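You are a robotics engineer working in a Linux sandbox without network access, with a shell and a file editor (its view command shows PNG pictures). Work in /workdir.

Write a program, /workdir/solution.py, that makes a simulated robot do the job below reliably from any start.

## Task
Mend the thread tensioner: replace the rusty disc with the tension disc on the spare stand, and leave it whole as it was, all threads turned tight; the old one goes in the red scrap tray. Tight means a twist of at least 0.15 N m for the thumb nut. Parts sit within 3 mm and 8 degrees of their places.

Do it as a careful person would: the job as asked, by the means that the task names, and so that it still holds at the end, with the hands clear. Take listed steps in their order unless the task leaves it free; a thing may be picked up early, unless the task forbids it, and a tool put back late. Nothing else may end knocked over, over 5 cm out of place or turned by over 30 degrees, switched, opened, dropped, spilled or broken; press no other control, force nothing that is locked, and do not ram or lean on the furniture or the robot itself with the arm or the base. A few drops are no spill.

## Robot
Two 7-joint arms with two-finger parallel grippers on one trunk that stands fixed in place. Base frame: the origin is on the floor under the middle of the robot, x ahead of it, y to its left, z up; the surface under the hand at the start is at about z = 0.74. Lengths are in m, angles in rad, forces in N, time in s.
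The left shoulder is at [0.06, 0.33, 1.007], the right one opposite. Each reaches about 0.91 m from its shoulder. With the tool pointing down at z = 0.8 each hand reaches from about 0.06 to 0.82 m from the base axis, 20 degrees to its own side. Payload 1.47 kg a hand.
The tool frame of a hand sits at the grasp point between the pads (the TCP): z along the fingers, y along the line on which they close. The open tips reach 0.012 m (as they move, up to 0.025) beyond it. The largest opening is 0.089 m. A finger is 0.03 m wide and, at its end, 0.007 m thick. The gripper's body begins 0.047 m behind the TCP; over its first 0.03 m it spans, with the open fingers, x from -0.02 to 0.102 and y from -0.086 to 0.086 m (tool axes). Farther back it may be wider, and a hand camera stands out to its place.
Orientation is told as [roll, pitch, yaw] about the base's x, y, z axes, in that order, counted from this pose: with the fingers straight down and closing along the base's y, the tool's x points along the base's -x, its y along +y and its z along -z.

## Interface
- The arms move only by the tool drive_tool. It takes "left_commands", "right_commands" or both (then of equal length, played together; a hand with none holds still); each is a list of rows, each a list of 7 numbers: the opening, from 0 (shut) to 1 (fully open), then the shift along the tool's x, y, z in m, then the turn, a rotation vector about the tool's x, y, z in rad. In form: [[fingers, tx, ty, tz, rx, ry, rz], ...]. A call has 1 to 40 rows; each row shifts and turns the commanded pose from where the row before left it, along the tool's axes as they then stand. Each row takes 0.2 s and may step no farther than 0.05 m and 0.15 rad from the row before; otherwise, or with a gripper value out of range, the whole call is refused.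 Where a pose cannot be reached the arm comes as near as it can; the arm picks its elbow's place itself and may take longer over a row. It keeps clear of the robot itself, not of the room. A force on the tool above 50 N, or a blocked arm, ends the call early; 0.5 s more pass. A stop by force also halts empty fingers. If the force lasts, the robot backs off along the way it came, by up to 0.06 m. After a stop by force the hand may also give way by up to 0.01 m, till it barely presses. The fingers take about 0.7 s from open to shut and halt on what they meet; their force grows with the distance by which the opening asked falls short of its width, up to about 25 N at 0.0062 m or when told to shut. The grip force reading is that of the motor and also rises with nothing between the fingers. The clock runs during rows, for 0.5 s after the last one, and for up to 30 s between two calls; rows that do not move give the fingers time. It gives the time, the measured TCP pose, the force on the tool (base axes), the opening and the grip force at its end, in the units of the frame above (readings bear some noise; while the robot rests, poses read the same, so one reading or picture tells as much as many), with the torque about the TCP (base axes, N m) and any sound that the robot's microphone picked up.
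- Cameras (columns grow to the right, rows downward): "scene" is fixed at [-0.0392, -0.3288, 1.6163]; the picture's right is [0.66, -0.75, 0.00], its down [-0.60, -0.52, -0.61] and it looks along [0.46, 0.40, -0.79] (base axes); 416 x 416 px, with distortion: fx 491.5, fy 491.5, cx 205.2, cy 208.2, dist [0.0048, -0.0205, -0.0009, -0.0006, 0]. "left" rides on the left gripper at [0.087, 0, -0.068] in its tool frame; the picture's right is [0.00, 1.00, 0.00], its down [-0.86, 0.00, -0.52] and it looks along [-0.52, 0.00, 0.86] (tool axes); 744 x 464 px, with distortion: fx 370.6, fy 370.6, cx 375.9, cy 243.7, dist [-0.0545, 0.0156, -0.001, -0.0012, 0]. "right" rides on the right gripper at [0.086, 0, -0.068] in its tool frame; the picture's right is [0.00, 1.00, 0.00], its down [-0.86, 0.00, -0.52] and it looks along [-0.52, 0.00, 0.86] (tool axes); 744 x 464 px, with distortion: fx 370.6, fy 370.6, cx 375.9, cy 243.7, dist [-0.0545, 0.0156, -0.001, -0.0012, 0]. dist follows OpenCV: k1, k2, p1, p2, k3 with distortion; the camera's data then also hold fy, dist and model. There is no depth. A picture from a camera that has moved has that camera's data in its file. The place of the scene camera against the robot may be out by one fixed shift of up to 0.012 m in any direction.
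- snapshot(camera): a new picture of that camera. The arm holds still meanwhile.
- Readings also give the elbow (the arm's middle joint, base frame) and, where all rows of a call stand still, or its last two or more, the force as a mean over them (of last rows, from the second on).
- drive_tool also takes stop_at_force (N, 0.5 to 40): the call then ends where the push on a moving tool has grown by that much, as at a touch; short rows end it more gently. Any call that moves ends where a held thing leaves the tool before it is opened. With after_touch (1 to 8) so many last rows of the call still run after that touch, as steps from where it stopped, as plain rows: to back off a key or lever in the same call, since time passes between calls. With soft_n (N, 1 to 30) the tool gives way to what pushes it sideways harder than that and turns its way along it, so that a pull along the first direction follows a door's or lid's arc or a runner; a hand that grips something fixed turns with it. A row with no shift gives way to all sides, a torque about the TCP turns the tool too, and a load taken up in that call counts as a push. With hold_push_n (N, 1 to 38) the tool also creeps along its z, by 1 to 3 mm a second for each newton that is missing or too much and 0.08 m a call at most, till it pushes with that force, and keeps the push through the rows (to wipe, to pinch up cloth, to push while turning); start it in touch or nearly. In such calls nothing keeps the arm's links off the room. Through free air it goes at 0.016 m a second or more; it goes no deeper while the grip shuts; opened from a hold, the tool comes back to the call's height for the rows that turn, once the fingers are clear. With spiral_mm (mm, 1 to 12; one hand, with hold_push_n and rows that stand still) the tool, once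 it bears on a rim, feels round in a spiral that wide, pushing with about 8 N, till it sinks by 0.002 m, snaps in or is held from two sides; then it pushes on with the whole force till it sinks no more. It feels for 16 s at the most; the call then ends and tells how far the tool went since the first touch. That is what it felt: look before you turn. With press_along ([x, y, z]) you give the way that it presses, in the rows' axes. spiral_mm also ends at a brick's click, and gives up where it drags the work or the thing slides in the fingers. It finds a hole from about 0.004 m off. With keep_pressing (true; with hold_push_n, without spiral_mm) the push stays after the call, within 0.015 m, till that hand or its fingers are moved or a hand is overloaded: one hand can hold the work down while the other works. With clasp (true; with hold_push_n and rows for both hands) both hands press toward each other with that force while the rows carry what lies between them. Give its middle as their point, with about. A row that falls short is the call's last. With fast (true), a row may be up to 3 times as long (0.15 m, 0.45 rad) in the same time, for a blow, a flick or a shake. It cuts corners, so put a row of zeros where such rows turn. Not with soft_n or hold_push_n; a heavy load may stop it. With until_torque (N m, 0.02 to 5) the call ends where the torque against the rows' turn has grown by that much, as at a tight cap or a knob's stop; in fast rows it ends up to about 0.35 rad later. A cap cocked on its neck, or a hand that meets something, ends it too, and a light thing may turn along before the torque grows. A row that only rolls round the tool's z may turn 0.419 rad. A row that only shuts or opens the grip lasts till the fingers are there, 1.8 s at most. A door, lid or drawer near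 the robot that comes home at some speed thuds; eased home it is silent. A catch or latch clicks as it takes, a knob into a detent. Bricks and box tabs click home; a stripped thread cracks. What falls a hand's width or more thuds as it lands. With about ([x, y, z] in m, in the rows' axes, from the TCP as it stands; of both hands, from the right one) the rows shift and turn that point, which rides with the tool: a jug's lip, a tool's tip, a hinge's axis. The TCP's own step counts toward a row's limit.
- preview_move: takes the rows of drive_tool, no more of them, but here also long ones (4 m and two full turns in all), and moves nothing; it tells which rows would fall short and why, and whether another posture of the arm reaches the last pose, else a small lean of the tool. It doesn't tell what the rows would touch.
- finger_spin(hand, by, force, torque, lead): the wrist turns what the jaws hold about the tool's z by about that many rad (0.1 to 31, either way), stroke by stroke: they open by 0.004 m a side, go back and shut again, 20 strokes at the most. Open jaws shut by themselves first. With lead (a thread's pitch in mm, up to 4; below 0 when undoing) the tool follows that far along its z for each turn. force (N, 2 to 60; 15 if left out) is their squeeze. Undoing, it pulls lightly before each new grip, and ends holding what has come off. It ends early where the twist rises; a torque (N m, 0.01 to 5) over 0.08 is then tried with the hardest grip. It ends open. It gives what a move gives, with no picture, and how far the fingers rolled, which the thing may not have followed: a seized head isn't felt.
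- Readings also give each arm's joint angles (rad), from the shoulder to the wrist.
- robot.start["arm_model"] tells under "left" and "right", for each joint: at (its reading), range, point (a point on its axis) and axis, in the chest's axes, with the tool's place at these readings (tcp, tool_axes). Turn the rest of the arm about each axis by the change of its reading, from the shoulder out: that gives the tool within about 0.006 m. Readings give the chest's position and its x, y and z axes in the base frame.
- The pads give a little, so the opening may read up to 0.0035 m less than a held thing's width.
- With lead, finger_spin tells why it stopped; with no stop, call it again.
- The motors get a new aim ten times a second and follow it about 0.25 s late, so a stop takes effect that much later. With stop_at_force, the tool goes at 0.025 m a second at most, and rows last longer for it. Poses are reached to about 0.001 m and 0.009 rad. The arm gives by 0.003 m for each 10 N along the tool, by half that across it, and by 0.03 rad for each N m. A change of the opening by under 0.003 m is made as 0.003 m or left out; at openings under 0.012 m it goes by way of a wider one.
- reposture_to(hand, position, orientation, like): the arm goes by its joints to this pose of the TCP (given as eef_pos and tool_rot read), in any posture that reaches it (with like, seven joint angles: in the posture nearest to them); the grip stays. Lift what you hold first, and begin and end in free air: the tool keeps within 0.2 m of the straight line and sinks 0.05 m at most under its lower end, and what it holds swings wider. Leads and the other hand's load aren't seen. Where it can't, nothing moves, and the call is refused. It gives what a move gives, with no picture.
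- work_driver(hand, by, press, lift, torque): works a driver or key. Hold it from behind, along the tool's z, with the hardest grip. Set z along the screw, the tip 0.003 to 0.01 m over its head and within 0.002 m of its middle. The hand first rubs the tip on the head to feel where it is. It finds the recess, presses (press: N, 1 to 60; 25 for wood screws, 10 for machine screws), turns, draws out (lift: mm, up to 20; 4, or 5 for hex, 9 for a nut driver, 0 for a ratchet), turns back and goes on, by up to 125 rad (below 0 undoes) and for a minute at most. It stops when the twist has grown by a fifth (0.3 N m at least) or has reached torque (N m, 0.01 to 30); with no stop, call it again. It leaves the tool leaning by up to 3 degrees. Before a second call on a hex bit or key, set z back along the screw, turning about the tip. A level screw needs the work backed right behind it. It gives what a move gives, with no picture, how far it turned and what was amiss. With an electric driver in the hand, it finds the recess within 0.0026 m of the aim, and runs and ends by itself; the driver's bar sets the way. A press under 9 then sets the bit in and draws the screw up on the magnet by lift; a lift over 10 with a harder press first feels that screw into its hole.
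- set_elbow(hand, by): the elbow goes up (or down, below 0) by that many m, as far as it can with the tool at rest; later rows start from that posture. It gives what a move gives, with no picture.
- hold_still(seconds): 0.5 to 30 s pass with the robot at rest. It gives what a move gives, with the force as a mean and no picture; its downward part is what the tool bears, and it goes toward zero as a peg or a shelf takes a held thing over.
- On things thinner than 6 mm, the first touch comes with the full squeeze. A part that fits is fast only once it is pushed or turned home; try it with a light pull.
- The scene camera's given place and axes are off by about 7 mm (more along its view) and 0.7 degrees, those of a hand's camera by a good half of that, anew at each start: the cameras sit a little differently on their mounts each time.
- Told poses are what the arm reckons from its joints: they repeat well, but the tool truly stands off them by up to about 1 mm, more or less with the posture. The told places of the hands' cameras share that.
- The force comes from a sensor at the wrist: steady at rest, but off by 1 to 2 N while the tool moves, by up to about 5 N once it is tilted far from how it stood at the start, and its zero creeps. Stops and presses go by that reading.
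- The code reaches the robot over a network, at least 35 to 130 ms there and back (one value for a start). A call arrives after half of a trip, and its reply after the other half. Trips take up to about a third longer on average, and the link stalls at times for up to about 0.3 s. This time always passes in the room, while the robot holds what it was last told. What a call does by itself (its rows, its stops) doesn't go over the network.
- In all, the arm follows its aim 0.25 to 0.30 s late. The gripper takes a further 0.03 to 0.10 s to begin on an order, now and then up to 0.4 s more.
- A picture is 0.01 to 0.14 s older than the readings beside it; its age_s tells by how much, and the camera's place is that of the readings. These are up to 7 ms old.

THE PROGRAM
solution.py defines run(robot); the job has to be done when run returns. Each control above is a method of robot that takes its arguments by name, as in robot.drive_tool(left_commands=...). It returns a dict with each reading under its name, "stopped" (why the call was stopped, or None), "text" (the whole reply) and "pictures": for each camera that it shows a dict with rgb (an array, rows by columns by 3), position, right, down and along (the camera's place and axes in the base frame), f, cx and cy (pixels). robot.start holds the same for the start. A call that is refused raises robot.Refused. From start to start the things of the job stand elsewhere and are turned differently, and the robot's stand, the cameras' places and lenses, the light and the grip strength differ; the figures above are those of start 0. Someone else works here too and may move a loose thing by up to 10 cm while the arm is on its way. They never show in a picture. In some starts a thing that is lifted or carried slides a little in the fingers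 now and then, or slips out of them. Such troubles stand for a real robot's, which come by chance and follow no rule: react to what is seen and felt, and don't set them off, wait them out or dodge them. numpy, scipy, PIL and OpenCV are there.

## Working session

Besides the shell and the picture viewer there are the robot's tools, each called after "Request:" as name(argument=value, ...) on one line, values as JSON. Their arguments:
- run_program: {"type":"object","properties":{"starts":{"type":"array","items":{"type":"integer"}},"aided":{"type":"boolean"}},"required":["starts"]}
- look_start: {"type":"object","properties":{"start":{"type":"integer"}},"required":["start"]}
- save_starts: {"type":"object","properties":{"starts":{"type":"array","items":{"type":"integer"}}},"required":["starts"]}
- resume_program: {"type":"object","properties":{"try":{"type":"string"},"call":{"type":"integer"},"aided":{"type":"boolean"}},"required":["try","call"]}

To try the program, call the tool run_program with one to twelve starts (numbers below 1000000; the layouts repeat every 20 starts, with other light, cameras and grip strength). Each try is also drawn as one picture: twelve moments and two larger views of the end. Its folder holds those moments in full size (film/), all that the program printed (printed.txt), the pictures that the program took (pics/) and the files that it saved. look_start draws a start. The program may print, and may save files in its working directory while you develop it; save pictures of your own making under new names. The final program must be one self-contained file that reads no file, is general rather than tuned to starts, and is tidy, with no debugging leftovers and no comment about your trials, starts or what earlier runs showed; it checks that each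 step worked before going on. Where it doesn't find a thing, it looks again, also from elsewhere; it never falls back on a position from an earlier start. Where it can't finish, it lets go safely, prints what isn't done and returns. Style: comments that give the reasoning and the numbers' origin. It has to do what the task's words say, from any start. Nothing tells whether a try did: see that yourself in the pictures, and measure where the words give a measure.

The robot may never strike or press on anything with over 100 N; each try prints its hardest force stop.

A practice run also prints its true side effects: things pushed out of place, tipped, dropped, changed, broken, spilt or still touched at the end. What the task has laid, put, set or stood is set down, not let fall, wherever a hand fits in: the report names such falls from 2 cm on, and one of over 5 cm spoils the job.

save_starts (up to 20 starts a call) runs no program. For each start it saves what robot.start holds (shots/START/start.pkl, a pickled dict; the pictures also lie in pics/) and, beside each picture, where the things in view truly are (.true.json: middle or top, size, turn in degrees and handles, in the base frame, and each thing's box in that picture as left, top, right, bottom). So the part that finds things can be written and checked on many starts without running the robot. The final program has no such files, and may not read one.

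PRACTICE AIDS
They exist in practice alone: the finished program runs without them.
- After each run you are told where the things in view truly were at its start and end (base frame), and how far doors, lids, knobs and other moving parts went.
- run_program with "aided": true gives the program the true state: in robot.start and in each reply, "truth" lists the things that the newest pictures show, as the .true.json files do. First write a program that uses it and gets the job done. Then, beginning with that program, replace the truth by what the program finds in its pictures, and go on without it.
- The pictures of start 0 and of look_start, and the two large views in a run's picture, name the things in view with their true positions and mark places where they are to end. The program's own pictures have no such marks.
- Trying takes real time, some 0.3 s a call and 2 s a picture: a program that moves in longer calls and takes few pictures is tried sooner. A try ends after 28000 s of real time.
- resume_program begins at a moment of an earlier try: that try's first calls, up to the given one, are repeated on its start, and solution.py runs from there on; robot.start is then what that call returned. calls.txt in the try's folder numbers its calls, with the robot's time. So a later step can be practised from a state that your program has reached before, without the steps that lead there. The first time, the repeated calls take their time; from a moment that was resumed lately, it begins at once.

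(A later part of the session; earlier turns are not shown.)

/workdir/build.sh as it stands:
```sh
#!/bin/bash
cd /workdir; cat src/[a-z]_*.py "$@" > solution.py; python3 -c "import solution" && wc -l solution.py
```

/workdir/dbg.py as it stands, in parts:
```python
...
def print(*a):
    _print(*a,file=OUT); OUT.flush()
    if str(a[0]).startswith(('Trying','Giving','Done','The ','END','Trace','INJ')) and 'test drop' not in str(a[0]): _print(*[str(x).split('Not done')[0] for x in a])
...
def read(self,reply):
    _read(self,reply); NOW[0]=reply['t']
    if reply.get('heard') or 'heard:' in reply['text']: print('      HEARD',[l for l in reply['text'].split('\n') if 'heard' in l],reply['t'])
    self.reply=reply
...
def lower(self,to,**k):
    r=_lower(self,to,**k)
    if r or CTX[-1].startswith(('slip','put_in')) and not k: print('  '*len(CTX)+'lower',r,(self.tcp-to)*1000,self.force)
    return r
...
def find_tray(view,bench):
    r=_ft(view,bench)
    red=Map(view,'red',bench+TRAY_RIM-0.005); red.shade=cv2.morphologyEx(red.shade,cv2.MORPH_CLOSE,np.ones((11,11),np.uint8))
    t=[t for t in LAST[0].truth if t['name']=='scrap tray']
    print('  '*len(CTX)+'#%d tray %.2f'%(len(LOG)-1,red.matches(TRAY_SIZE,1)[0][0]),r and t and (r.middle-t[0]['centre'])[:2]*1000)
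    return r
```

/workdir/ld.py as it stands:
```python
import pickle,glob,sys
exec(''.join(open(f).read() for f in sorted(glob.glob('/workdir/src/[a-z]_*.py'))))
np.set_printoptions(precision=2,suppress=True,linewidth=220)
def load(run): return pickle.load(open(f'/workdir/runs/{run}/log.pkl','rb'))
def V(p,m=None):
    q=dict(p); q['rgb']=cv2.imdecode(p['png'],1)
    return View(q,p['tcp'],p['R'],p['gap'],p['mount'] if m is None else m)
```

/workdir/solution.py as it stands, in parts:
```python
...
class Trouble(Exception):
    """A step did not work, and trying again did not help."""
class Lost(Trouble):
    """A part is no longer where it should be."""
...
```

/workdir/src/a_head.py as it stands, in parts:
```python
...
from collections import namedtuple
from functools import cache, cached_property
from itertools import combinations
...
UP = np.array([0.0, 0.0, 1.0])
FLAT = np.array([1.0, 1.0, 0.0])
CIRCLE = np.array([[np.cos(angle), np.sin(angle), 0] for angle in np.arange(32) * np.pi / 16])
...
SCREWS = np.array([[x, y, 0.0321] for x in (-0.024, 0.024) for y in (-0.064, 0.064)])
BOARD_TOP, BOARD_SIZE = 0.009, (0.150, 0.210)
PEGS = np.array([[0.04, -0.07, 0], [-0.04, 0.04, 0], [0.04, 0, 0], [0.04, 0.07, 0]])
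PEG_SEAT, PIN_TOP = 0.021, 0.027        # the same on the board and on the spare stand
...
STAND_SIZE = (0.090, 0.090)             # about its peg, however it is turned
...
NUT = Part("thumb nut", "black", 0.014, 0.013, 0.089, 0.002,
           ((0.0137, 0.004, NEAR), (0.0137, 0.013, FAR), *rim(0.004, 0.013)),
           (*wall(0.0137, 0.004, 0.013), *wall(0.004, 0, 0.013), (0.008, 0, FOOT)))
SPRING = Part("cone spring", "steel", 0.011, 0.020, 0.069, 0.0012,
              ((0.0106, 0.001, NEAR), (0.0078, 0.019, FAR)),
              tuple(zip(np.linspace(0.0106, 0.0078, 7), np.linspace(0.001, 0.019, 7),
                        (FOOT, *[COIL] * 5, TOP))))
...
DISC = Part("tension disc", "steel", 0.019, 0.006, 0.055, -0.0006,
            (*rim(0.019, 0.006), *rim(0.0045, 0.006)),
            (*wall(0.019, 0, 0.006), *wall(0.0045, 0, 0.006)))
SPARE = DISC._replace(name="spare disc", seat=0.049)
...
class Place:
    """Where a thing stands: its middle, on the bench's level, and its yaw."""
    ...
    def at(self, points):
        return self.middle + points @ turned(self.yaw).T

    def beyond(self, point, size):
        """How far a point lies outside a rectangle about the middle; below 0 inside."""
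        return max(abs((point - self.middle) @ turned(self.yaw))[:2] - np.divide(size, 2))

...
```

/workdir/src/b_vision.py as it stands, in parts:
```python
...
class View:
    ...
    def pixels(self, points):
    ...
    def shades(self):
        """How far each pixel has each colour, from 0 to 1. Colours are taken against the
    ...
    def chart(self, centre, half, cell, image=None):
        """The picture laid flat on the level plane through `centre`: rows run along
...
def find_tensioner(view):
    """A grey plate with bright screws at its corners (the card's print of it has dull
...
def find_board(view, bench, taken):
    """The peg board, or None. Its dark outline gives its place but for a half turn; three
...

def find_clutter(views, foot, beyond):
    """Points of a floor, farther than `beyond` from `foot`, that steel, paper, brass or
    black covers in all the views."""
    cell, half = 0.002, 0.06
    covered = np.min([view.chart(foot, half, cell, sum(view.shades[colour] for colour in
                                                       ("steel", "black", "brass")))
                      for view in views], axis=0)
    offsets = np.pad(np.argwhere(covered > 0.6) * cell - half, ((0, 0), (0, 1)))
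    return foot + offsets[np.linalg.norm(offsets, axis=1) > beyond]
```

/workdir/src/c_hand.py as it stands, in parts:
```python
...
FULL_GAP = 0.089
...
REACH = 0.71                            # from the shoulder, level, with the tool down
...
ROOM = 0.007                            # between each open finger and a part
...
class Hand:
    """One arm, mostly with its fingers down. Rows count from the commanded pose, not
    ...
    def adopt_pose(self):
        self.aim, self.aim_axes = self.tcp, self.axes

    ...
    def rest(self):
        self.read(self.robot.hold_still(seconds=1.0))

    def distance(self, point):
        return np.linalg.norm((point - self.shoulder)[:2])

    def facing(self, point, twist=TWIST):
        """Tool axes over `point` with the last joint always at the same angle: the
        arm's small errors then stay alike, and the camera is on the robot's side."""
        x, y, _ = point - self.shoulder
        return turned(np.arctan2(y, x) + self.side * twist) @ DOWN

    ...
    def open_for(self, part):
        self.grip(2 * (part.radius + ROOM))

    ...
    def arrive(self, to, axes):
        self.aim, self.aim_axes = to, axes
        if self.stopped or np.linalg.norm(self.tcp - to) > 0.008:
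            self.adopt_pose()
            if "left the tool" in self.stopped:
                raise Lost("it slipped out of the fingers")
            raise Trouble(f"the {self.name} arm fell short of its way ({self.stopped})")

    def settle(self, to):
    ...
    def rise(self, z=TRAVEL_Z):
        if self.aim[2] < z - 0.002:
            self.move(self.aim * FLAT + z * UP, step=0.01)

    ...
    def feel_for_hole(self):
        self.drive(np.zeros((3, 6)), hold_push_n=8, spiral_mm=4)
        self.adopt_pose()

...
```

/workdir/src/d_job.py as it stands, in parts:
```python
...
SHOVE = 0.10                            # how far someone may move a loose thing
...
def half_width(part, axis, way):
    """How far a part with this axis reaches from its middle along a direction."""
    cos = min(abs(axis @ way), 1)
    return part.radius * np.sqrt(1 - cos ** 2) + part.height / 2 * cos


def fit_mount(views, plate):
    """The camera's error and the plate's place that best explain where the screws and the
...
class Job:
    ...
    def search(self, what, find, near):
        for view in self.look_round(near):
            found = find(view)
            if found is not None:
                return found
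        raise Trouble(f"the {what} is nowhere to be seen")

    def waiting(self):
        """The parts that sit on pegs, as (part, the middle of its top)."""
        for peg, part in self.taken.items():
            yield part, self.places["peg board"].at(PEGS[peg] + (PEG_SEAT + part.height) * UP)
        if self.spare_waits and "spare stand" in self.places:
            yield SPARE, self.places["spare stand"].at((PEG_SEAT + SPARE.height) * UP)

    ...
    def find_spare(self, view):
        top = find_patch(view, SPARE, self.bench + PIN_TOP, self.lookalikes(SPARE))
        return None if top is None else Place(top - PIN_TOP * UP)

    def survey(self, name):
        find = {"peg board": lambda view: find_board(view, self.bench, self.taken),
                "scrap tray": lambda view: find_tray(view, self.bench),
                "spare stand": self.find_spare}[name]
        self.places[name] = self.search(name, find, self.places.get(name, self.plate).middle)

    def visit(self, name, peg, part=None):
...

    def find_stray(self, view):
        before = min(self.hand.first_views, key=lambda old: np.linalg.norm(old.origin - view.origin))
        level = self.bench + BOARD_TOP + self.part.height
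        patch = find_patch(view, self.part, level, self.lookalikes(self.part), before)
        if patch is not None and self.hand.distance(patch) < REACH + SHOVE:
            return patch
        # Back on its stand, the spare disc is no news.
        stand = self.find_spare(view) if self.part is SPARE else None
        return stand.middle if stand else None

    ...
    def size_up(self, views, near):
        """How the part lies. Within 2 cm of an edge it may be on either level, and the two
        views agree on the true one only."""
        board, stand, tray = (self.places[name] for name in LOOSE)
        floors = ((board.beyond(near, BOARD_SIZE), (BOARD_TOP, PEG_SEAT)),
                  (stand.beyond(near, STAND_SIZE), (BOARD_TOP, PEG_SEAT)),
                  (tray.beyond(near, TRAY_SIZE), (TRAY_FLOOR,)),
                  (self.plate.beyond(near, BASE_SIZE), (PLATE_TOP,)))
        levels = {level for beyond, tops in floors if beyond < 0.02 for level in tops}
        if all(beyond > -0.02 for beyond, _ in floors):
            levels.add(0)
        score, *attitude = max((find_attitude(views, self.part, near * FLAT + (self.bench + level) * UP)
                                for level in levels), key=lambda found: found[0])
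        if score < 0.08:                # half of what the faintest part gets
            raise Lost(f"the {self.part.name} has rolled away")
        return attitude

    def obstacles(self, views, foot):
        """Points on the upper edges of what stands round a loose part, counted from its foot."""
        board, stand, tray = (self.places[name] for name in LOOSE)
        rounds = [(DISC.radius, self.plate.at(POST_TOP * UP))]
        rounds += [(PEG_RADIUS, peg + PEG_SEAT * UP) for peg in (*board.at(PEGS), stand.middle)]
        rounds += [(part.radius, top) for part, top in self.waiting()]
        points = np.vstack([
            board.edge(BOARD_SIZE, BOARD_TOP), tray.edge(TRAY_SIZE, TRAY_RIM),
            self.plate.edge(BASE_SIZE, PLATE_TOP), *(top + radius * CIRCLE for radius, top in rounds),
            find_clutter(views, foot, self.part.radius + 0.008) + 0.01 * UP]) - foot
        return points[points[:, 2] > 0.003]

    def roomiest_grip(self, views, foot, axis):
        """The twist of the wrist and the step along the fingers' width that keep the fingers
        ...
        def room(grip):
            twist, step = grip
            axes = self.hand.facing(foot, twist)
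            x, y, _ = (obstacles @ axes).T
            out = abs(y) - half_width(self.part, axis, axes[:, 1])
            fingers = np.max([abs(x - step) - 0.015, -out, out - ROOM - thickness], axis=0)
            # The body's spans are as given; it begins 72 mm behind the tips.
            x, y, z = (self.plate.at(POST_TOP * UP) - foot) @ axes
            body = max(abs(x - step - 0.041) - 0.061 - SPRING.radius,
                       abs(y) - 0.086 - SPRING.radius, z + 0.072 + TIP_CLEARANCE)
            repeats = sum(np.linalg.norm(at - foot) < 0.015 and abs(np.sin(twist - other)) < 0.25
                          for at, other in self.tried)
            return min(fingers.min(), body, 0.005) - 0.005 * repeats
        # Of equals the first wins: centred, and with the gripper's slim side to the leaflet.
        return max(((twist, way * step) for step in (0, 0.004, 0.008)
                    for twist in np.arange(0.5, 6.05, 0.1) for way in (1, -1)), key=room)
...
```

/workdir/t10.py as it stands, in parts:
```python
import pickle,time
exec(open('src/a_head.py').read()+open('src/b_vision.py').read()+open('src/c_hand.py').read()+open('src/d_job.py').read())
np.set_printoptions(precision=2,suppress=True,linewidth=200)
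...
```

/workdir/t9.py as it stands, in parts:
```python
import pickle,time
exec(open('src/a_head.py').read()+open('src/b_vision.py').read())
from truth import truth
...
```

```bash
cd /workdir && cat > t34.py <<'E'
from ld import *
L=load('023_start108')
cal=[V(p) for p in L if p['tag'].startswith('calibrate')][:7]
plate=find_tensioner(V(L[0])); m,plate=fit_mount(cal,plate)
ims=[]
for i in (68,69,2,4):
    v=V(L[i],L[69]['mount']); im=np.clip((v.picture['rgb'][...,::-1]/255.)**0.8*255,0,255).astype(np.uint8)
    Z=4; im=cv2.resize(im,None,fx=Z,fy=Z,interpolation=cv2.INTER_CUBIC)
    g=np.array([0,0.052,0])
    for h,c in ((0.03,(0,255,255)),(0.054,(0,0,255))):
        for p in v.pixels(plate.at(g+0.006*CIRCLE[::2]+h*UP)): cv2.circle(im,tuple(((p+0.5)*Z).astype(int)),1,c,-1)
    c=(v.pixels(plate.at(g+0.04*UP))*Z).astype(int); im=np.pad(im,((160,160),(160,160),(0,0)))
    ims.append(im[c[1]:c[1]+320,c[0]:c[0]+320])
row=np.hstack(ims); ims=[]
for run,i,foot in (('023_start109',77,[0.55,0.074,0.74]),('023_start110',145,[0.648,0.205,0.74]),('023_start111',None,None)):
    L=load(run)
    if i is None:
        ids=[k for k,p in enumerate(L) if p['tag'].startswith('look_from')][1::2]; ids=[ids[1],ids[-1]]
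    else: ids=[i]
    for i in ids:
        vs=[V(L[i-1]),V(L[i])]; f=vs[1].tcp*FLAT+0.74*UP if foot is None else np.array(foot)
        rgb=vs[0].chart(f,0.06,0.002)[...,::-1]; d=np.min([v.chart(f,0.06,0.002,v.shades['dark']) for v in vs],axis=0)
        rgb=np.clip(rgb*1.3,0,255); rgb[d>0.8,2]=255; rgb[(d>0.6)&(d<=0.8),1]=200
        ims.append(cv2.resize(rgb.astype(np.uint8),(320,320),interpolation=cv2.INTER_NEAREST))
cv2.imwrite('pics/a.png',np.vstack([row,np.hstack(ims)]))
E
mkdir -p pics; python3 t34.py
```

```text
(no output)
```

View /workdir/pics/a.png

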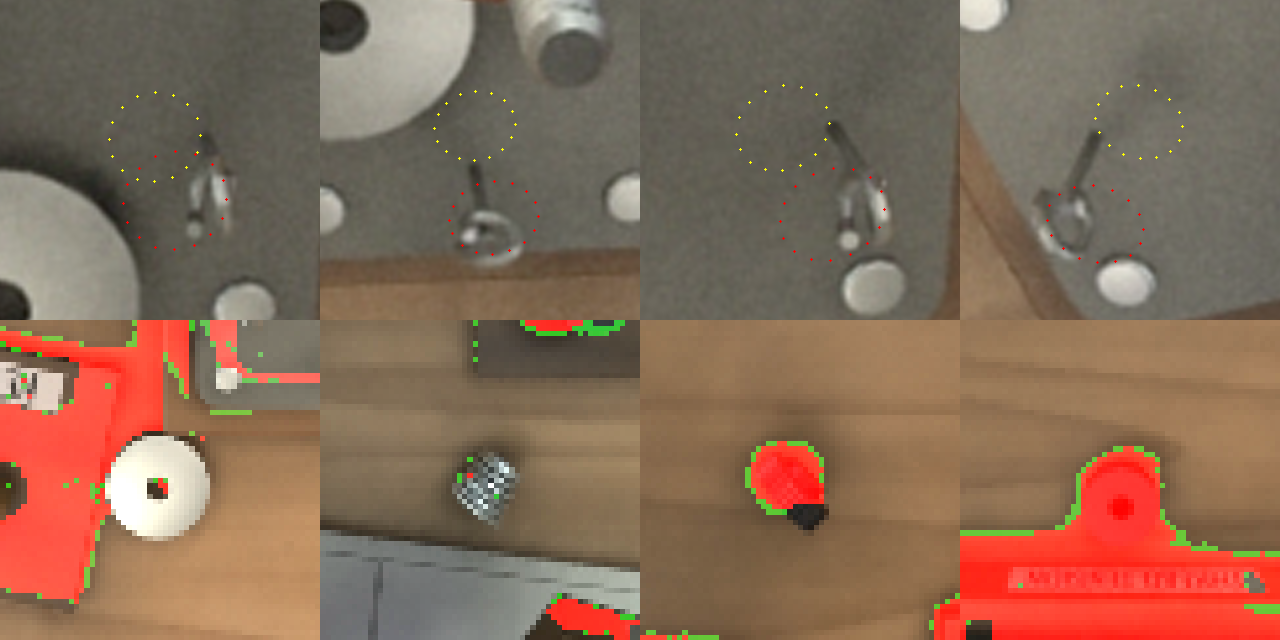

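```bash
cd /workdir && python3 - <<'E'
def sub(f,a,b):
    s=open(f).read(); assert s.count(a)==1,(f,a,s.count(a)); open(f,'w').write(s.replace(a,b))
A,B,D='src/a_head.py','src/b_vision.py','src/d_job.py'
sub(A,"""BOARD_TOP, BOARD_SIZE =""","""GUIDES = np.array([[0, y, 0.057] for y in (-0.058, 0.058)])     # the tops of two wires
BOARD_TOP, BOARD_SIZE =""")
sub(B,'''def find_clutter(views, foot, beyond):
    """Points of a floor, farther than `beyond` from `foot`, that steel, paper, brass or
    black covers in all the views."""
    cell, half = 0.002, 0.06
    covered = np.min([view.chart(foot, half, cell, sum(view.shades[colour] for colour in
                                                       ("steel", "black", "brass")))
                      for view in views], axis=0)
''','''def find_clutter(views, foot, beyond, colours):
    """Points of a floor, farther than `beyond` from `foot`, that one of the colours
    covers in all the views."""
    cell, half = 0.002, 0.06
    covered = np.min([view.chart(foot, half, cell, sum(view.shades[colour] for colour in colours))
                      for view in views], axis=0)
''')
sub(D,'''        rounds += [(part.radius, top) for part, top in self.waiting()]
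''','''        rounds += [(0.004, top) for top in self.plate.at(GUIDES)]
        rounds += [(part.radius, top) for part, top in self.waiting()]
        # Paper passes for steel. Only on the bench does the stand's dark plate stand out.
        colours = ("steel", "brass", "dark" if foot[2] < self.bench + 0.002 else "black")
''')
sub(D,"find_clutter(views, foot, self.part.radius + 0.008) + 0.01 * UP]) - foot","find_clutter(views, foot, self.part.radius + 0.008, colours) + 0.01 * UP]) - foot")
sub(D,'''            return min(fingers.min(), body, 0.005) - 0.005 * repeats
        # Of equals the first wins: centred, and with the gripper's slim side to the leaflet.
''','''            # 5 mm is room enough. The camera had better not point back, to the leaflet.
            return min(fingers.min(), body, 0.005 - 0.003 * max(axes[0, 0], 0)) - 0.005 * repeats
        # Of equals the first wins, which is the most centred.
''')
sub(D,"self.hand.distance(patch) < REACH + SHOVE","self.hand.distance(patch) < REACH")
E
cat > t35.py <<'E'
from ld import *
class H(Hand):
    def __init__(s): s.side=1; s.shoulder=np.array([0.06,0.33,1.007])
def case(run,i,part,rel,board,stand,tray,taken,axis=UP):
    L=load(run); cal=[V(p) for p in L if p['tag'].startswith('calibrate')][:7]
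    m,plate=fit_mount(cal,find_tensioner(V(L[0])))
    j=Job.__new__(Job); j.hand=H(); j.hand.post=plate.middle; j.plate=plate; j.part=part; j.tried=[]; j.spare_waits=False; j.taken=taken
    j.places={'peg board':Place(plate.middle+[0,0.25,0]),'spare stand':Place(np.r_[stand,0.74]),'scrap tray':Place(np.r_[tray,0.74])}
    vs=[V(L[i-1]),V(L[i])]; foot=plate.middle+np.array(rel)/1000
    ob=j.obstacles(vs,foot); out=[]
    im=cv2.resize(np.clip(vs[0].chart(foot,0.06,0.0005)[...,::-1]*1.3,0,255).astype(np.uint8),(361,361))
    px=lambda p:(int(p[1]*3000+180),int(p[0]*3000+180))
    for p in ob: cv2.circle(im,px(p),1,(0,0,255),-1)
    for k,c in enumerate(((0,255,0),(255,255,0))):
        tw,st=j.roomiest_grip(vs,foot,np.array(axis)); j.tried.append((foot,tw)); out.append((round(tw,1),st))
        ax=j.hand.facing(foot,tw); h=half_width(part,np.array(axis),ax[:,1])
        for s in (-1,1): cv2.polylines(im,[np.array([px(ax@[st+x,s*y,0]) for x,y in ((-.015,h),(.015,h),(.015,h+ROOM+.007),(-.015,h+ROOM+.007))])],True,c)
        cv2.line(im,px([0,0]),px(ax[:,0]*0.05),c)
    print(run,out); return im
ims=[case('023_start108',69,DISC,[20.7,30.4,30],0,[0.543,-0.139],[0.359,-0.185],{}),
case('023_start109',77,SPARE,[70.1,-86.2,0],0,[0.553,0.01],[0.395,-0.135],{}),
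case('023_start110',145,SPRING,[117.9,144.5,0],0,[0.635,-0.174],[0.417,-0.211],{},[np.cos(2.44)*.99,np.sin(2.44)*.99,-0.15]),
case('023_start106',108,NUT,[13.1,20.1,30],0,[0.41,0.072],[0.464,-0.136],{})]
cv2.imwrite('pics/a.png',np.hstack(ims))
E
python3 t35.py
```

```text
023_start108 [(np.float64(2.1), -0.008), (np.float64(1.8), 0)]
023_start109 [(np.float64(1.2), -0.008), (np.float64(3.9), 0)]
023_start110 [(np.float64(5.9), 0.004), (np.float64(0.5), 0.008)]
023_start106 [(np.float64(4.5), 0.008), (np.float64(0.9), -0.008)]
```

View /workdir/pics/a.png

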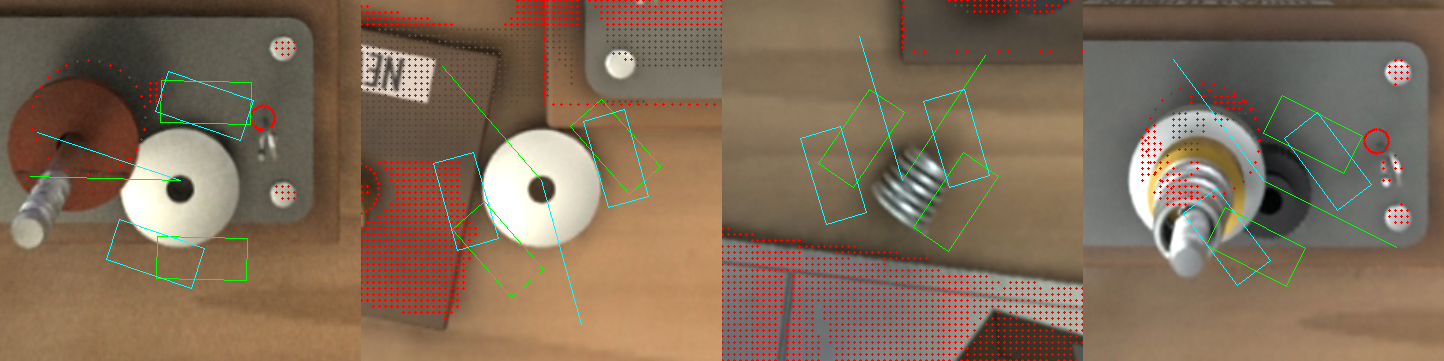

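```bash
cd /workdir && cat > t36.py <<'E'
import pickle,glob,numpy as np,os
n=0
for f in sorted(glob.glob('runs/*/log.pkl')):
    try: L=pickle.load(open(f,'rb'))
    except Exception as e: print(f,'bad'); continue
    n+=1; last={}
    for i,p in enumerate(L):
        for t in p.get('truth') or []:
            if t['name'] in ('spare stand','peg board','scrap tray','leaflet'):
                c=np.array(t['centre'])
                if t['name'] in last and np.linalg.norm(c-last[t['name']][0])>0.008:
                    print(f[5:-8],t['name'],((c-last[t['name']][0])*1000).round(),t['yaw']-last[t['name']][3],'between',last[t['name']][1:3],(i,p['tag']))
                last[t['name']]=(c,i,p['tag'],t['yaw'])
print(n)
E
python3 t36.py; grep -c "^ *survey" runs/*/dbg.txt | grep -v ":3$"
```

```text
019_start104 peg board [-7.  8.  0.] -1.0 between (27, 'look_from_two_sides thumb nut ') (28, 'look_from_two_sides thumb nut ')
020_start102 peg board [-7.  5.  0.] 1.0 between (93, 'look_from_two_sides brass collar ') (94, 'look_from_two_sides brass collar ')
023_start110 spare stand [ 10. -18.   0.] 3.0 between (99, 'check_grasp spare disc ') (100, 'put_on_post spare disc ')
74
runs/018_start103/dbg.txt:5
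runs/022_start108/dbg.txt:5
```

```bash
cd /workdir && python3 - <<'E'
def sub(f,a,b):
    s=open(f).read(); assert s.count(a)==1,(f,a,s.count(a)); open(f,'w').write(s.replace(a,b))
A,B,D='src/a_head.py','src/b_vision.py','src/d_job.py'
sub(D,'''    def survey(self, name):
        find = {"peg board": lambda view: find_board(view, self.bench, self.taken),
                "scrap tray": lambda view: find_tray(view, self.bench),
                "spare stand": self.find_spare}[name]
        self.places[name] = self.search(name, find, self.places.get(name, self.plate).middle)
''','''    def find_loose(self, name, view):
        if name == "peg board":
            return find_board(view, self.bench, self.taken)
        return find_tray(view, self.bench) if name == "scrap tray" else self.find_spare(view)

    def survey(self, name):
        near = self.places.get(name, self.plate).middle
        self.places[name] = self.search(name, partial(self.find_loose, name), near)
''')
sub(A,"from functools import cache, cached_property","from functools import cache, cached_property, partial")
sub(D,'''    def find_stray(self, view):
''','''    def find_stray(self, view):
        # It may only seem lost because what it lies on has been moved.
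        for name in ("peg board", "scrap tray"):
            self.places[name] = self.find_loose(name, view) or self.places[name]
''')
sub(D,'''                  (stand.beyond(near, STAND_SIZE), (BOARD_TOP, PEG_SEAT)),
''','''                  # The stand is known only by its disc, and may have been moved with it.
                  (0 if self.part is SPARE else stand.beyond(near, STAND_SIZE), (BOARD_TOP, PEG_SEAT)),
''')
E
cat > inj3.py <<'E'


# ======== stale places (development only) ========
import random
R3=[None]; _shift3=Job.shift
def shift3(self,part,take,put,place):
    if R3[0] is None: R3[0]=random.Random(int(self.plate.middle[0]*1e7)+5)
    r=R3[0]
    if r.random()<(0.4 if place=='peg board' else 1):
        a=r.uniform(0,6.28); d=r.choice([0.008,0.02,0.03,0.05,0.07,0.07,0.1]); p=self.places[place]
        p.middle=p.middle+[d*np.cos(a),d*np.sin(a),0]; p.yaw+=r.uniform(-0.1,0.1)
        print('INJ stale',part.name,d,round(np.degrees(a)))
    _shift3(self,part,take,put,place)
Job.shift=shift3
E
./build.sh dbg.py inj3.py
```

```text
1321 solution.py
```

Request:
run_program(starts=[112,113,115,116,118], aided=true)

```text
start 112: the program ran to its end; ended at 1126 s after 553 calls; force stops 0; side effects: none; picture: runs/024_start112/film.png
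truly, at the start (base frame, m): tension disc middle [0.493, -0.044, 0.764], turned -100.0 degrees; tension disc middle [0.43, 0.16, 0.798], turned -90.0 degrees; brass collar middle [0.43, 0.16, 0.805], turned -90.0 degrees; cone spring middle [0.43, 0.16, 0.819], turned -90.0 degrees; thumb nut middle [0.43, 0.16, 0.835], turned -90.0 degrees; rusty disc middle [0.43, 0.16, 0.792], turned -90.0 degrees; red scrap tray top [0.304, -0.084, 0.744], turned -74.0 degrees; scrap tray middle [0.304, -0.084, 0.755], turned -74.0 degrees; spare stand middle [0.483, -0.043, 0.754], turned -100.0 degrees; peg board middle [0.43, 0.41, 0.754], turned -90.0 degrees; leaflet middle [0.702, 0.222, 0.873], turned -93.0 degrees
truly, at the end (base frame, m): tension disc middle [0.43, 0.16, 0.792], turned -76.0 degrees; tension disc middle [0.431, 0.16, 0.798], turned -86.0 degrees; brass collar middle [0.43, 0.16, 0.805], turned -85.0 degrees; cone spring middle [0.429, 0.159, 0.819], turned -63.0 degrees; thumb nut middle [0.43, 0.16, 0.835], turned -156.0 degrees; peg board middle [0.43, 0.41, 0.754], turned -90.0 degrees
Trying again: it slipped out of the fingers.
Trying again: the cone spring has slid in the fingers.
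INJ stale rusty disc 0.1 208
INJ stale spare disc 0.1 285
INJ stale thumb nut 0.02 73
Done: the spare disc is fitted, the nut is tight and the rusty disc is in the tray.
END t=1126 pics=107

start 113: the program ran to its end; ended at 572 s after 272 calls; force stops 0; side effects: none; picture: runs/024_start113/film.png
truly, at the start (base frame, m): tension disc middle [0.644, -0.139, 0.764], turned -92.0 degrees; tension disc middle [0.58, 0.06, 0.798], turned -90.0 degrees; brass collar middle [0.58, 0.06, 0.805], turned -90.0 degrees; cone spring middle [0.58, 0.06, 0.819], turned -90.0 degrees; thumb nut middle [0.58, 0.06, 0.835], turned -90.0 degrees; rusty disc middle [0.58, 0.06, 0.792], turned -90.0 degrees; red scrap tray top [0.452, -0.247, 0.744], turned -75.0 degrees; peg board middle [0.58, 0.31, 0.754], turned -90.0 degrees; scrap tray middle [0.452, -0.247, 0.755], turned -75.0 degrees
truly, at the end (base frame, m): tension disc middle [0.58, 0.059, 0.792], turned -71.0 degrees; tension disc middle [0.621, 0.38, 0.764], turned -57.0 degrees; brass collar middle [0.621, 0.31, 0.765], turned -65.0 degrees; cone spring middle [0.541, 0.35, 0.771], turned -59.0 degrees; thumb nut middle [0.621, 0.239, 0.767], turned 110.0 degrees; scrap tray middle [0.452, -0.247, 0.755], turned -75.0 degrees; peg board middle [0.58, 0.31, 0.754], turned -90.0 degrees
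INJ stale thumb nut 0.07 355
INJ stale brass collar 0.008 304
INJ stale rusty disc 0.05 231
INJ stale spare disc 0.07 39
Giving up: the right arm fell short of its way (). 
END t=572 pics=68

start 115: the program ran to its end; ended at 823 s after 380 calls; force stops 0; side effects: none; picture: runs/024_start115/film.png
truly, at the start (base frame, m): tension disc middle [0.569, 0.061, 0.764], turned -103.0 degrees; tension disc middle [0.53, 0.21, 0.798], turned -90.0 degrees; brass collar middle [0.53, 0.21, 0.805], turned -90.0 degrees; cone spring middle [0.53, 0.21, 0.819], turned -90.0 degrees; thumb nut middle [0.53, 0.21, 0.835], turned -90.0 degrees; rusty disc middle [0.53, 0.21, 0.792], turned -90.0 degrees; red scrap tray top [0.409, 0.014, 0.744], turned -89.0 degrees; peg board middle [0.53, 0.46, 0.754], turned -90.0 degrees; scrap tray middle [0.409, 0.014, 0.755], turned -89.0 degrees; spare stand middle [0.56, 0.064, 0.754], turned -103.0 degrees
truly, at the end (base frame, m): tension disc middle [0.531, 0.21, 0.792], turned -90.0 degrees; tension disc middle [0.531, 0.209, 0.798], turned -91.0 degrees; brass collar middle [0.53, 0.209, 0.805], turned -91.0 degrees; cone spring middle [0.53, 0.209, 0.819], turned -89.0 degrees; thumb nut middle [0.53, 0.21, 0.835], turned 59.0 degrees; rusty disc middle [0.407, 0.015, 0.747], turned -174.0 degrees; red scrap tray top [0.409, 0.014, 0.744], turned -89.0 degrees; peg board middle [0.53, 0.46, 0.754], turned -90.0 degrees
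INJ stale cone spring 0.07 220
INJ stale brass collar 0.008 83
INJ stale tension disc 0.02 82
INJ stale rusty disc 0.008 92
INJ stale spare disc 0.07 324
INJ stale tension disc 0.03 205
INJ stale cone spring 0.07 258
Done: the spare disc is fitted, the nut is tight and the rusty disc is in the tray.
END t=823 pics=80

start 116: the program ran to its end; ended at 924 s after 424 calls; force stops 0; side effects: none; picture: runs/024_start116/film.png
truly, at the start (base frame, m): tension disc middle [0.623, -0.082, 0.764], turned -114.0 degrees; tension disc middle [0.53, 0.06, 0.798], turned -90.0 degrees; brass collar middle [0.53, 0.06, 0.805], turned -90.0 degrees; cone spring middle [0.53, 0.06, 0.819], turned -90.0 degrees; thumb nut middle [0.53, 0.06, 0.835], turned -90.0 degrees; rusty disc middle [0.53, 0.06, 0.792], turned -90.0 degrees; red scrap tray top [0.402, -0.099, 0.744], turned -64.0 degrees; scrap tray middle [0.402, -0.099, 0.755], turned -64.0 degrees; peg board middle [0.53, 0.31, 0.754], turned -90.0 degrees; spare stand middle [0.613, -0.078, 0.754], turned -114.0 degrees
truly, at the end (base frame, m): tension disc middle [0.53, 0.06, 0.792], turned -98.0 degrees; tension disc middle [0.53, 0.06, 0.798], turned -89.0 degrees; brass collar middle [0.53, 0.06, 0.805], turned -87.0 degrees; cone spring middle [0.53, 0.059, 0.819], turned -90.0 degrees; thumb nut middle [0.53, 0.06, 0.835], turned 72.0 degrees; rusty disc middle [0.404, -0.101, 0.747], turned -148.0 degrees; red scrap tray top [0.402, -0.099, 0.744], turned -64.0 degrees; peg board middle [0.531, 0.309, 0.754], turned -90.0 degrees
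INJ stale brass collar 0.1 194
INJ stale tension disc 0.05 17
INJ stale rusty disc 0.1 235
INJ stale spare disc 0.07 220
INJ stale brass collar 0.008 136
INJ stale thumb nut 0.02 218
Done: the spare disc is fitted, the nut is tight and the rusty disc is in the tray.
END t=924 pics=93

start 118: the program ran to its end; ended at 1019 s after 504 calls; force stops 0; side effects: none; picture: runs/024_start118/film.png
truly, at the start (base frame, m): tension disc middle [0.59, -0.144, 0.764], turned -93.0 degrees; tension disc middle [0.53, 0.06, 0.798], turned -90.0 degrees; brass collar middle [0.53, 0.06, 0.805], turned -90.0 degrees; cone spring middle [0.53, 0.06, 0.819], turned -90.0 degrees; thumb nut middle [0.53, 0.06, 0.835], turned -90.0 degrees; rusty disc middle [0.53, 0.06, 0.792], turned -90.0 degrees; red scrap tray top [0.426, -0.181, 0.744], turned -54.0 degrees; peg board middle [0.53, 0.31, 0.754], turned -90.0 degrees; scrap tray middle [0.426, -0.181, 0.755], turned -54.0 degrees; spare stand middle [0.58, -0.143, 0.754], turned -93.0 degrees; leaflet middle [0.802, 0.052, 0.873], turned -100.0 degrees
truly, at the end (base frame, m): tension disc middle [0.53, 0.06, 0.792], turned -73.0 degrees; tension disc middle [0.53, 0.059, 0.798], turned -84.0 degrees; brass collar middle [0.53, 0.06, 0.805], turned -90.0 degrees; cone spring middle [0.53, 0.059, 0.819], turned -91.0 degrees; thumb nut middle [0.53, 0.06, 0.835], turned 77.0 degrees; peg board middle [0.531, 0.309, 0.754], turned -90.0 degrees
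INJ stale thumb nut 0.1 41
INJ stale brass collar 0.05 67
INJ stale rusty disc 0.05 195
Trying again: the rusty disc has slid in the fingers.
Trying again: it slipped out of the fingers.
INJ stale spare disc 0.07 254
Trying again: it slipped out of the fingers.
INJ stale thumb nut 0.05 73
Done: the spare disc is fitted, the nut is tight and the rusty disc is in the tray.
END t=1019 pics=106
```

```bash
cd /workdir && tail -22 runs/024_start113/dbg.txt | cut -c1-170; tail -12 runs/024_start113/calls.txt; grep -l "fell short" runs/*/printed.txt
```

```text
  touch_down rusty disc  (np.float64(1.8981884237055935), array([ 0.3,  0.2, -0.1,  2.5,  0. ,  0.5, -2.5]), [0.1599, -0.3049, 1.2861], np.float64(29.020391922470303))
      #60 let_go outline [-0.4  0.4] 0.63 ('true-seen', array([0.2, 0.6, 0.3]), 'tilt', 0)
    #61 tray 0.93 [ 1.4 -0.6]
INJ stale spare disc 0.07 39
take_from_stand spare disc  t=508
      #62 visit outline [-3.8  5.3] 0.13 ('true-seen', array([ 28.9, -72.3,   0.2]), 'tilt', 0)
    survey spare stand (array([ 641.6, -141.1,  740.3]), 0)
      #64 visit outline [-1.4  2.9] 0.88 ('true-seen', array([0.5, 0.2, 0.3]), 'tilt', 0)
      #65 visit outline [ 0.1 -0. ] 0.88 ('true-seen', array([0.4, 0.2, 0.3]), 'tilt', 0)
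        #66 check_grasp outline [-0.4 -0.4] 0.79 ('true-seen', array([-0.4,  0.3,  0.6]), 'tilt', 0)
    check_grasp spare disc  (array([-0.6,  0. , 23.6]), 0.038)
put_on_post spare disc  t=534
        #67 check_grasp outline [ 0.5 -0.5] 0.68 ('true-seen', array([-0.6,  0.2,  0.2]), 'tilt', 1)
    check_grasp spare disc  (array([-0. ,  0. , 23.6]), 0.038)
      lower False [ 0.3 -0.2 -0.3] [ 0.4 -0.3 -0.4]
      lower True [ 0.1  0.  34.2] [ 0.5  0.  -0.8]
    feel_for_hole  (array([580.9,  58.9, 808.5]), ['the right tool went since the first touch: [0.0007, -0.0016, -0.0043]'])
      lower False [-0.2 -0.1 -0.4] [2.5 2.5 7.3]
    !! let_go spare disc  Trouble the right arm fell short of its way ()
  !! put_on_post spare disc  Trouble the right arm fell short of its way ()
Giving up: the right arm fell short of its way (). Not done: fit the spare disc; refit the tension disc; refit the brass collar; refit the cone spring; refit the thumb nu
END t=572 pics=68
261 535.0 s reposture_to
262 536.0 s drive_tool
263 536.1 s snapshot
264 538.7 s drive_tool
265 542.5 s drive_tool
266 561.5 s drive_tool
267 562.5 s drive_tool
268 564.2 s drive_tool
269 566.8 s drive_tool
270 567.9 s drive_tool
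271 568.9 s drive_tool
272 571.9 s reposture_to
runs/008_start13/printed.txt
runs/019_start102/printed.txt
runs/024_start113/printed.txt
```

View /workdir/runs/024_start113/film.png

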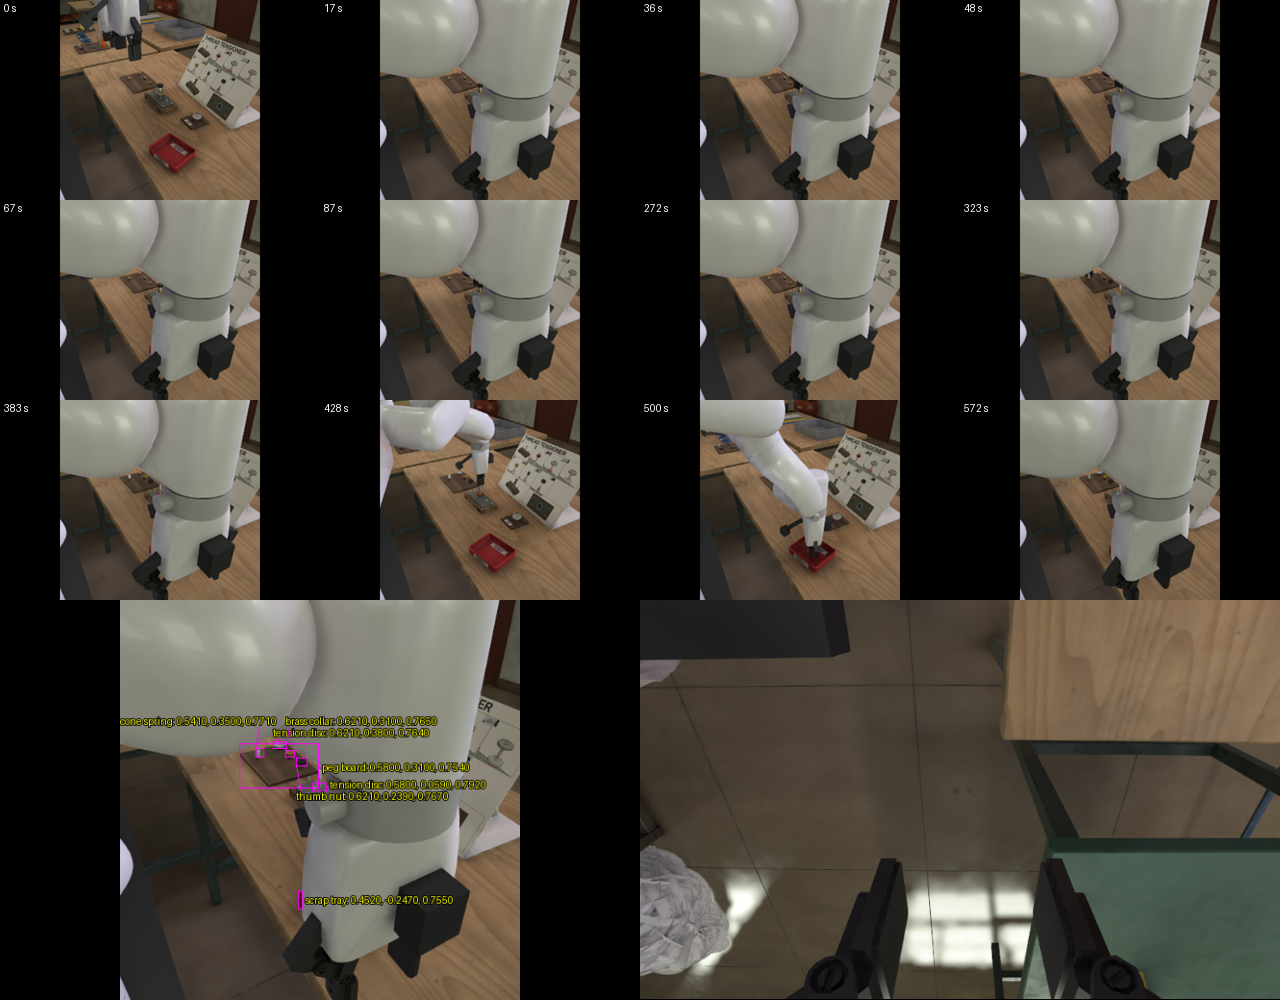

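```bash
cd /workdir && cat > x1.py <<'E'


def run(robot):
    np.set_printoptions(precision=1,suppress=True,linewidth=200)
    h=Hand.__new__(Hand); h.robot,h.name,h.side,h.mount=robot,'right',-1,np.zeros(6)
    _read=h.read
    def read(r):
        _read(r); print(r['t'],h.tcp*1000,r['right_tool_rot'],h.force,r['right_joint angles'],h.gap,r['stopped'],[l for l in r['text'].split('\n') if not l.startswith(('left','right','chest','t:'))][:4])
    h.read=read
    h.read(robot.start); h.adopt_pose(); h.opening=0.0
    h.feel_for_hole()
    h.lower(h.aim*FLAT+0.8089*UP)
    h.open_for(DISC)
    try: h.rise()
    except Trouble as e: print(e)
    h.rest()
E
./build.sh x1.py
```

```text
1222 solution.py
```

Request:
resume_program(try="024_start113", call=265)

```text
start 113: the program ran to its end; ended at 568 s after 5 calls; force stops 0; side effects: none; picture: runs/025_start113/film.png
truly, at the start (base frame, m): tension disc middle [0.644, -0.139, 0.764], turned -92.0 degrees; tension disc middle [0.58, 0.06, 0.798], turned -90.0 degrees; brass collar middle [0.58, 0.06, 0.805], turned -90.0 degrees; cone spring middle [0.58, 0.06, 0.819], turned -90.0 degrees; thumb nut middle [0.58, 0.06, 0.835], turned -90.0 degrees; rusty disc middle [0.58, 0.06, 0.792], turned -90.0 degrees; red scrap tray top [0.452, -0.247, 0.744], turned -75.0 degrees; peg board middle [0.58, 0.31, 0.754], turned -90.0 degrees; scrap tray middle [0.452, -0.247, 0.755], turned -75.0 degrees
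truly, at the end (base frame, m): tension disc middle [0.58, 0.059, 0.792], turned -71.0 degrees; tension disc middle [0.621, 0.38, 0.764], turned -57.0 degrees; brass collar middle [0.621, 0.31, 0.765], turned -65.0 degrees; cone spring middle [0.541, 0.35, 0.771], turned -59.0 degrees; thumb nut middle [0.621, 0.239, 0.767], turned 110.0 degrees; rusty disc middle [0.454, -0.246, 0.747], turned -100.0 degrees; red scrap tray top [0.452, -0.247, 0.744], turned -75.0 degrees; spare stand middle [0.634, -0.139, 0.754], turned -92.0 degrees; leaflet middle [0.835, -0.053, 0.873], turned -93.0 degrees; peg board middle [0.58, 0.31, 0.754], turned -90.0 degrees; scrap tray middle [0.452, -0.247, 0.755], turned -75.0 degrees
542.5 [580.2  60.5 843.1] [-0.002, -0.002, -0.255] [ 0.5  0.  -0.8] [0.632, 0.744, 0.019, 1.33, -0.017, 1.068, -2.232] 0.038 stopped in row 16 (right hand): the force on the tool changed by as much as was asked; the commanded pose now lies on the row's line, as far along as the tool got ["stopped in row 16 (right hand): the force on the tool changed by as much as was asked; the commanded pose now lies on the row's line, as far along as the tool got"]
561.5 [580.9  58.7 808.5] [0.007, -0.009, -0.286] [2.5 2.8 7. ] [0.611, 0.778, 0.044, 1.377, -0.04, 0.976, -2.19] 0.0376 None ['the right tool went since the first touch: [0.0007, -0.0016, -0.0043]']
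563.0 [580.5  58.7 808.5] [0.011, -0.007, -0.286] [0.4 0.1 0.6] [0.606, 0.777, 0.049, 1.381, -0.04, 0.974, -2.192] 0.0376 stopped in row 2 (right hand): the force on the tool changed by as much as was asked; the commanded pose now lies on the row's line, as far along as the tool got ["stopped in row 2 (right hand): the force on the tool changed by as much as was asked; the commanded pose now lies on the row's line, as far along as the tool got"]
564.2 [580.5  58.7 808.5] [0.011, -0.007, -0.286] [ 0.1 -0.2  0. ] [0.607, 0.777, 0.049, 1.381, -0.04, 0.974, -2.192] 0.0516 None []
566.8 [581.3  58.6 890.6] [0.011, -0.007, -0.286] [ 0.4 -0.3 -0.5] [0.595, 0.686, 0.066, 1.293, -0.045, 1.152, -2.192] 0.0516 None []
568.4 [581.2  58.6 890.3] [0.011, -0.007, -0.286] [ 0.6 -0.1 -0.5] [0.595, 0.686, 0.066, 1.293, -0.045, 1.152, -2.192] 0.0516 None []
```

```bash
cd /workdir && python3 - <<'E'
s=open('x1.py').read()
i=s.index("    h.feel_for_hole()")
open('x1.py','w').write(s[:i]+"    h.opening=0.052/FULL_GAP; h.rest()\n")
E
./build.sh x1.py
```

```text
1217 solution.py
```

Request:
resume_program(try="024_start113", call=269)

```text
start 113: the program ran to its end; ended at 568 s after 1 calls; force stops 0; side effects: none; picture: runs/026_start113/film.png
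truly, at the start (base frame, m): tension disc middle [0.644, -0.139, 0.764], turned -92.0 degrees; tension disc middle [0.58, 0.06, 0.798], turned -90.0 degrees; brass collar middle [0.58, 0.06, 0.805], turned -90.0 degrees; cone spring middle [0.58, 0.06, 0.819], turned -90.0 degrees; thumb nut middle [0.58, 0.06, 0.835], turned -90.0 degrees; rusty disc middle [0.58, 0.06, 0.792], turned -90.0 degrees; red scrap tray top [0.452, -0.247, 0.744], turned -75.0 degrees; peg board middle [0.58, 0.31, 0.754], turned -90.0 degrees; scrap tray middle [0.452, -0.247, 0.755], turned -75.0 degrees
truly, at the end (base frame, m): tension disc middle [0.58, 0.059, 0.792], turned -71.0 degrees; tension disc middle [0.621, 0.38, 0.764], turned -57.0 degrees; brass collar middle [0.621, 0.31, 0.765], turned -65.0 degrees; cone spring middle [0.541, 0.35, 0.771], turned -59.0 degrees; thumb nut middle [0.621, 0.239, 0.767], turned 110.0 degrees; rusty disc middle [0.454, -0.246, 0.747], turned -100.0 degrees; red scrap tray top [0.452, -0.247, 0.744], turned -75.0 degrees; spare stand middle [0.634, -0.139, 0.754], turned -92.0 degrees; leaflet middle [0.835, -0.053, 0.873], turned -93.0 degrees; peg board middle [0.58, 0.31, 0.754], turned -90.0 degrees; scrap tray middle [0.452, -0.247, 0.755], turned -75.0 degrees
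566.8 [578.5  56.3 882.5] [0.002, -0.005, -0.286] [ 0.6 -0.2 -0.3] [0.599, 0.686, 0.063, 1.314, -0.047, 1.14, -2.19] 0.0516 None []
568.4 [578.7  56.3 882.7] [0.002, -0.005, -0.286] [ 0.8 -0.1 -0.4] [0.599, 0.686, 0.063, 1.314, -0.047, 1.14, -2.19] 0.0516 None []
```

```bash
cd /workdir && rm -f x1.py && python3 - <<'E'
def sub(f,a,b):
    s=open(f).read(); assert s.count(a)==1,(f,a,s.count(a)); open(f,'w').write(s.replace(a,b))
C='src/c_hand.py'
sub(C,'''        self.aim, self.aim_axes = to, axes
        if self.stopped or np.linalg.norm(self.tcp - to) > 0.008:
            self.adopt_pose()
            if "left the tool" in self.stopped:
                raise Lost("it slipped out of the fingers")
            raise Trouble(f"the {self.name} arm fell short of its way ({self.stopped})")
''','''        """Checks where a move ended. Pressing may have left the commanded pose up to 1 cm
        off `aim`, which shows here as a miss; the count then starts afresh."""
        self.aim, self.aim_axes = to, axes
        miss = np.linalg.norm(self.tcp - to)
        if self.stopped or miss > 0.004:
            self.adopt_pose()
        if "left the tool" in self.stopped:
            raise Lost("it slipped out of the fingers")
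        if self.stopped or miss > 0.02:
            raise Trouble(f"the {self.name} arm fell short of its way ({self.stopped})")
''')
E
./build.sh; awk 'length>100{print FILENAME":"FNR": "length}' solution.py | tr '\n' ' '; python3 -m pyflakes solution.py 2>&1 | head; grep -n -i "start\b\|trial\|run \|tried\|debug" solution.py
```

```text
1210 solution.py
solution.py:102: 102 solution.py:169: 105 solution.py:170: 103 solution.py:211: 103 solution.py:268: 105 solution.py:389: 102 solution.py:391: 103 solution.py:399: 103 solution.py:500: 101 solution.py:774: 101 solution.py:1014: 101 solution.py:1041: 101 solution.py:1087: 103 solution.py:1093: 104 solution.py:1110: 102 solution.py:1143: 102 
python3.13: No module named pyflakes
27:THREAD_START = 0.096                    # the nut's foot, set on but not yet turned
183:        """The picture laid flat on the level plane through `centre`: rows run along
439:        self.model = robot.start["arm_model"][name]
440:        self.chest = np.array(robot.start["chest position"])
445:        self.read(robot.start)
640:        self.tried = []                 # the places and twists of grips at it while loose
969:        # The nut has to be down on the thread's start before the fingers open to turn it.
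970:        self.slip_over(hand.post + THREAD_START * UP, POST_TOP - THREAD_START)
1065:            self.tried.append((foot, twist))
1131:                          for at, other in self.tried)
1155:        self.part, self.tried = part, []
```

```bash
cd /workdir && awk 'length>100{print FILENAME":"FNR": "$0}' src/*.py
```

```text
src/a_head.py:102:         ring = [point for t in np.linspace(-1, 1, 61) for point in ((t, -1), (t, 1), (-1, t), (1, t))]
src/b_vision.py:58:         bench = np.vstack([self.chart(strip, 0.185, 0.005, np.dstack([tone, seen])) for strip in strips])
src/b_vision.py:59:         red, green, blue = np.moveaxis(tone - np.median(bench[bench[..., 3] > 0.99, :3], axis=0), 2, 0)
src/b_vision.py:100:     shift, match = summit(cv2.matchTemplate(blue, spot.astype(np.float32), cv2.TM_CCOEFF_NORMED), cell)
src/b_vision.py:157:         return self.shade[tuple(np.round((point - self.centre + self.HALF)[:2] / self.CELL).astype(int))]
src/b_vision.py:278:         across = np.array([np.linalg.norm(np.cos(way) * y - np.sin(way) * x, axis=2) for way in ways])
src/b_vision.py:280:         colour = cv2.GaussianBlur(view.chart(middle, half, cell, view.shades[part.colour]), (0, 0), 10)
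src/b_vision.py:288:             at, ahead = (view.on_level(middle + points + step * runs, middle[2]) for step in (0, 1e-4))
src/c_hand.py:81:         self.drive([np.r_[way @ frame, turn] / count for frame in frames] + [np.zeros(6)], **options)
src/d_job.py:193:             hand.move(top + (hold_height(NUT) - NUT.height) * UP, hand.facing(top, twist), step=0.01)
src/d_job.py:433:         hand.move(self.aside + 0.07 * UP, hand.aim_axes @ Rotation.from_euler("y", tilt).as_matrix())
src/d_job.py:460:         before = min(self.hand.first_views, key=lambda old: np.linalg.norm(old.origin - view.origin))
src/d_job.py:506:                   (0 if self.part is SPARE else stand.beyond(near, STAND_SIZE), (BOARD_TOP, PEG_SEAT)),
src/d_job.py:512:         score, *attitude = max((find_attitude(views, self.part, near * FLAT + (self.bench + level) * UP)
src/d_job.py:529:             self.plate.edge(BASE_SIZE, PLATE_TOP), *(top + radius * CIRCLE for radius, top in rounds),
src/d_job.py:562:         self.close_at(foot + sidestep + (max(rest - 0.007, TIP_CLEARANCE) + tip_reach(2 * half)) * UP)
```

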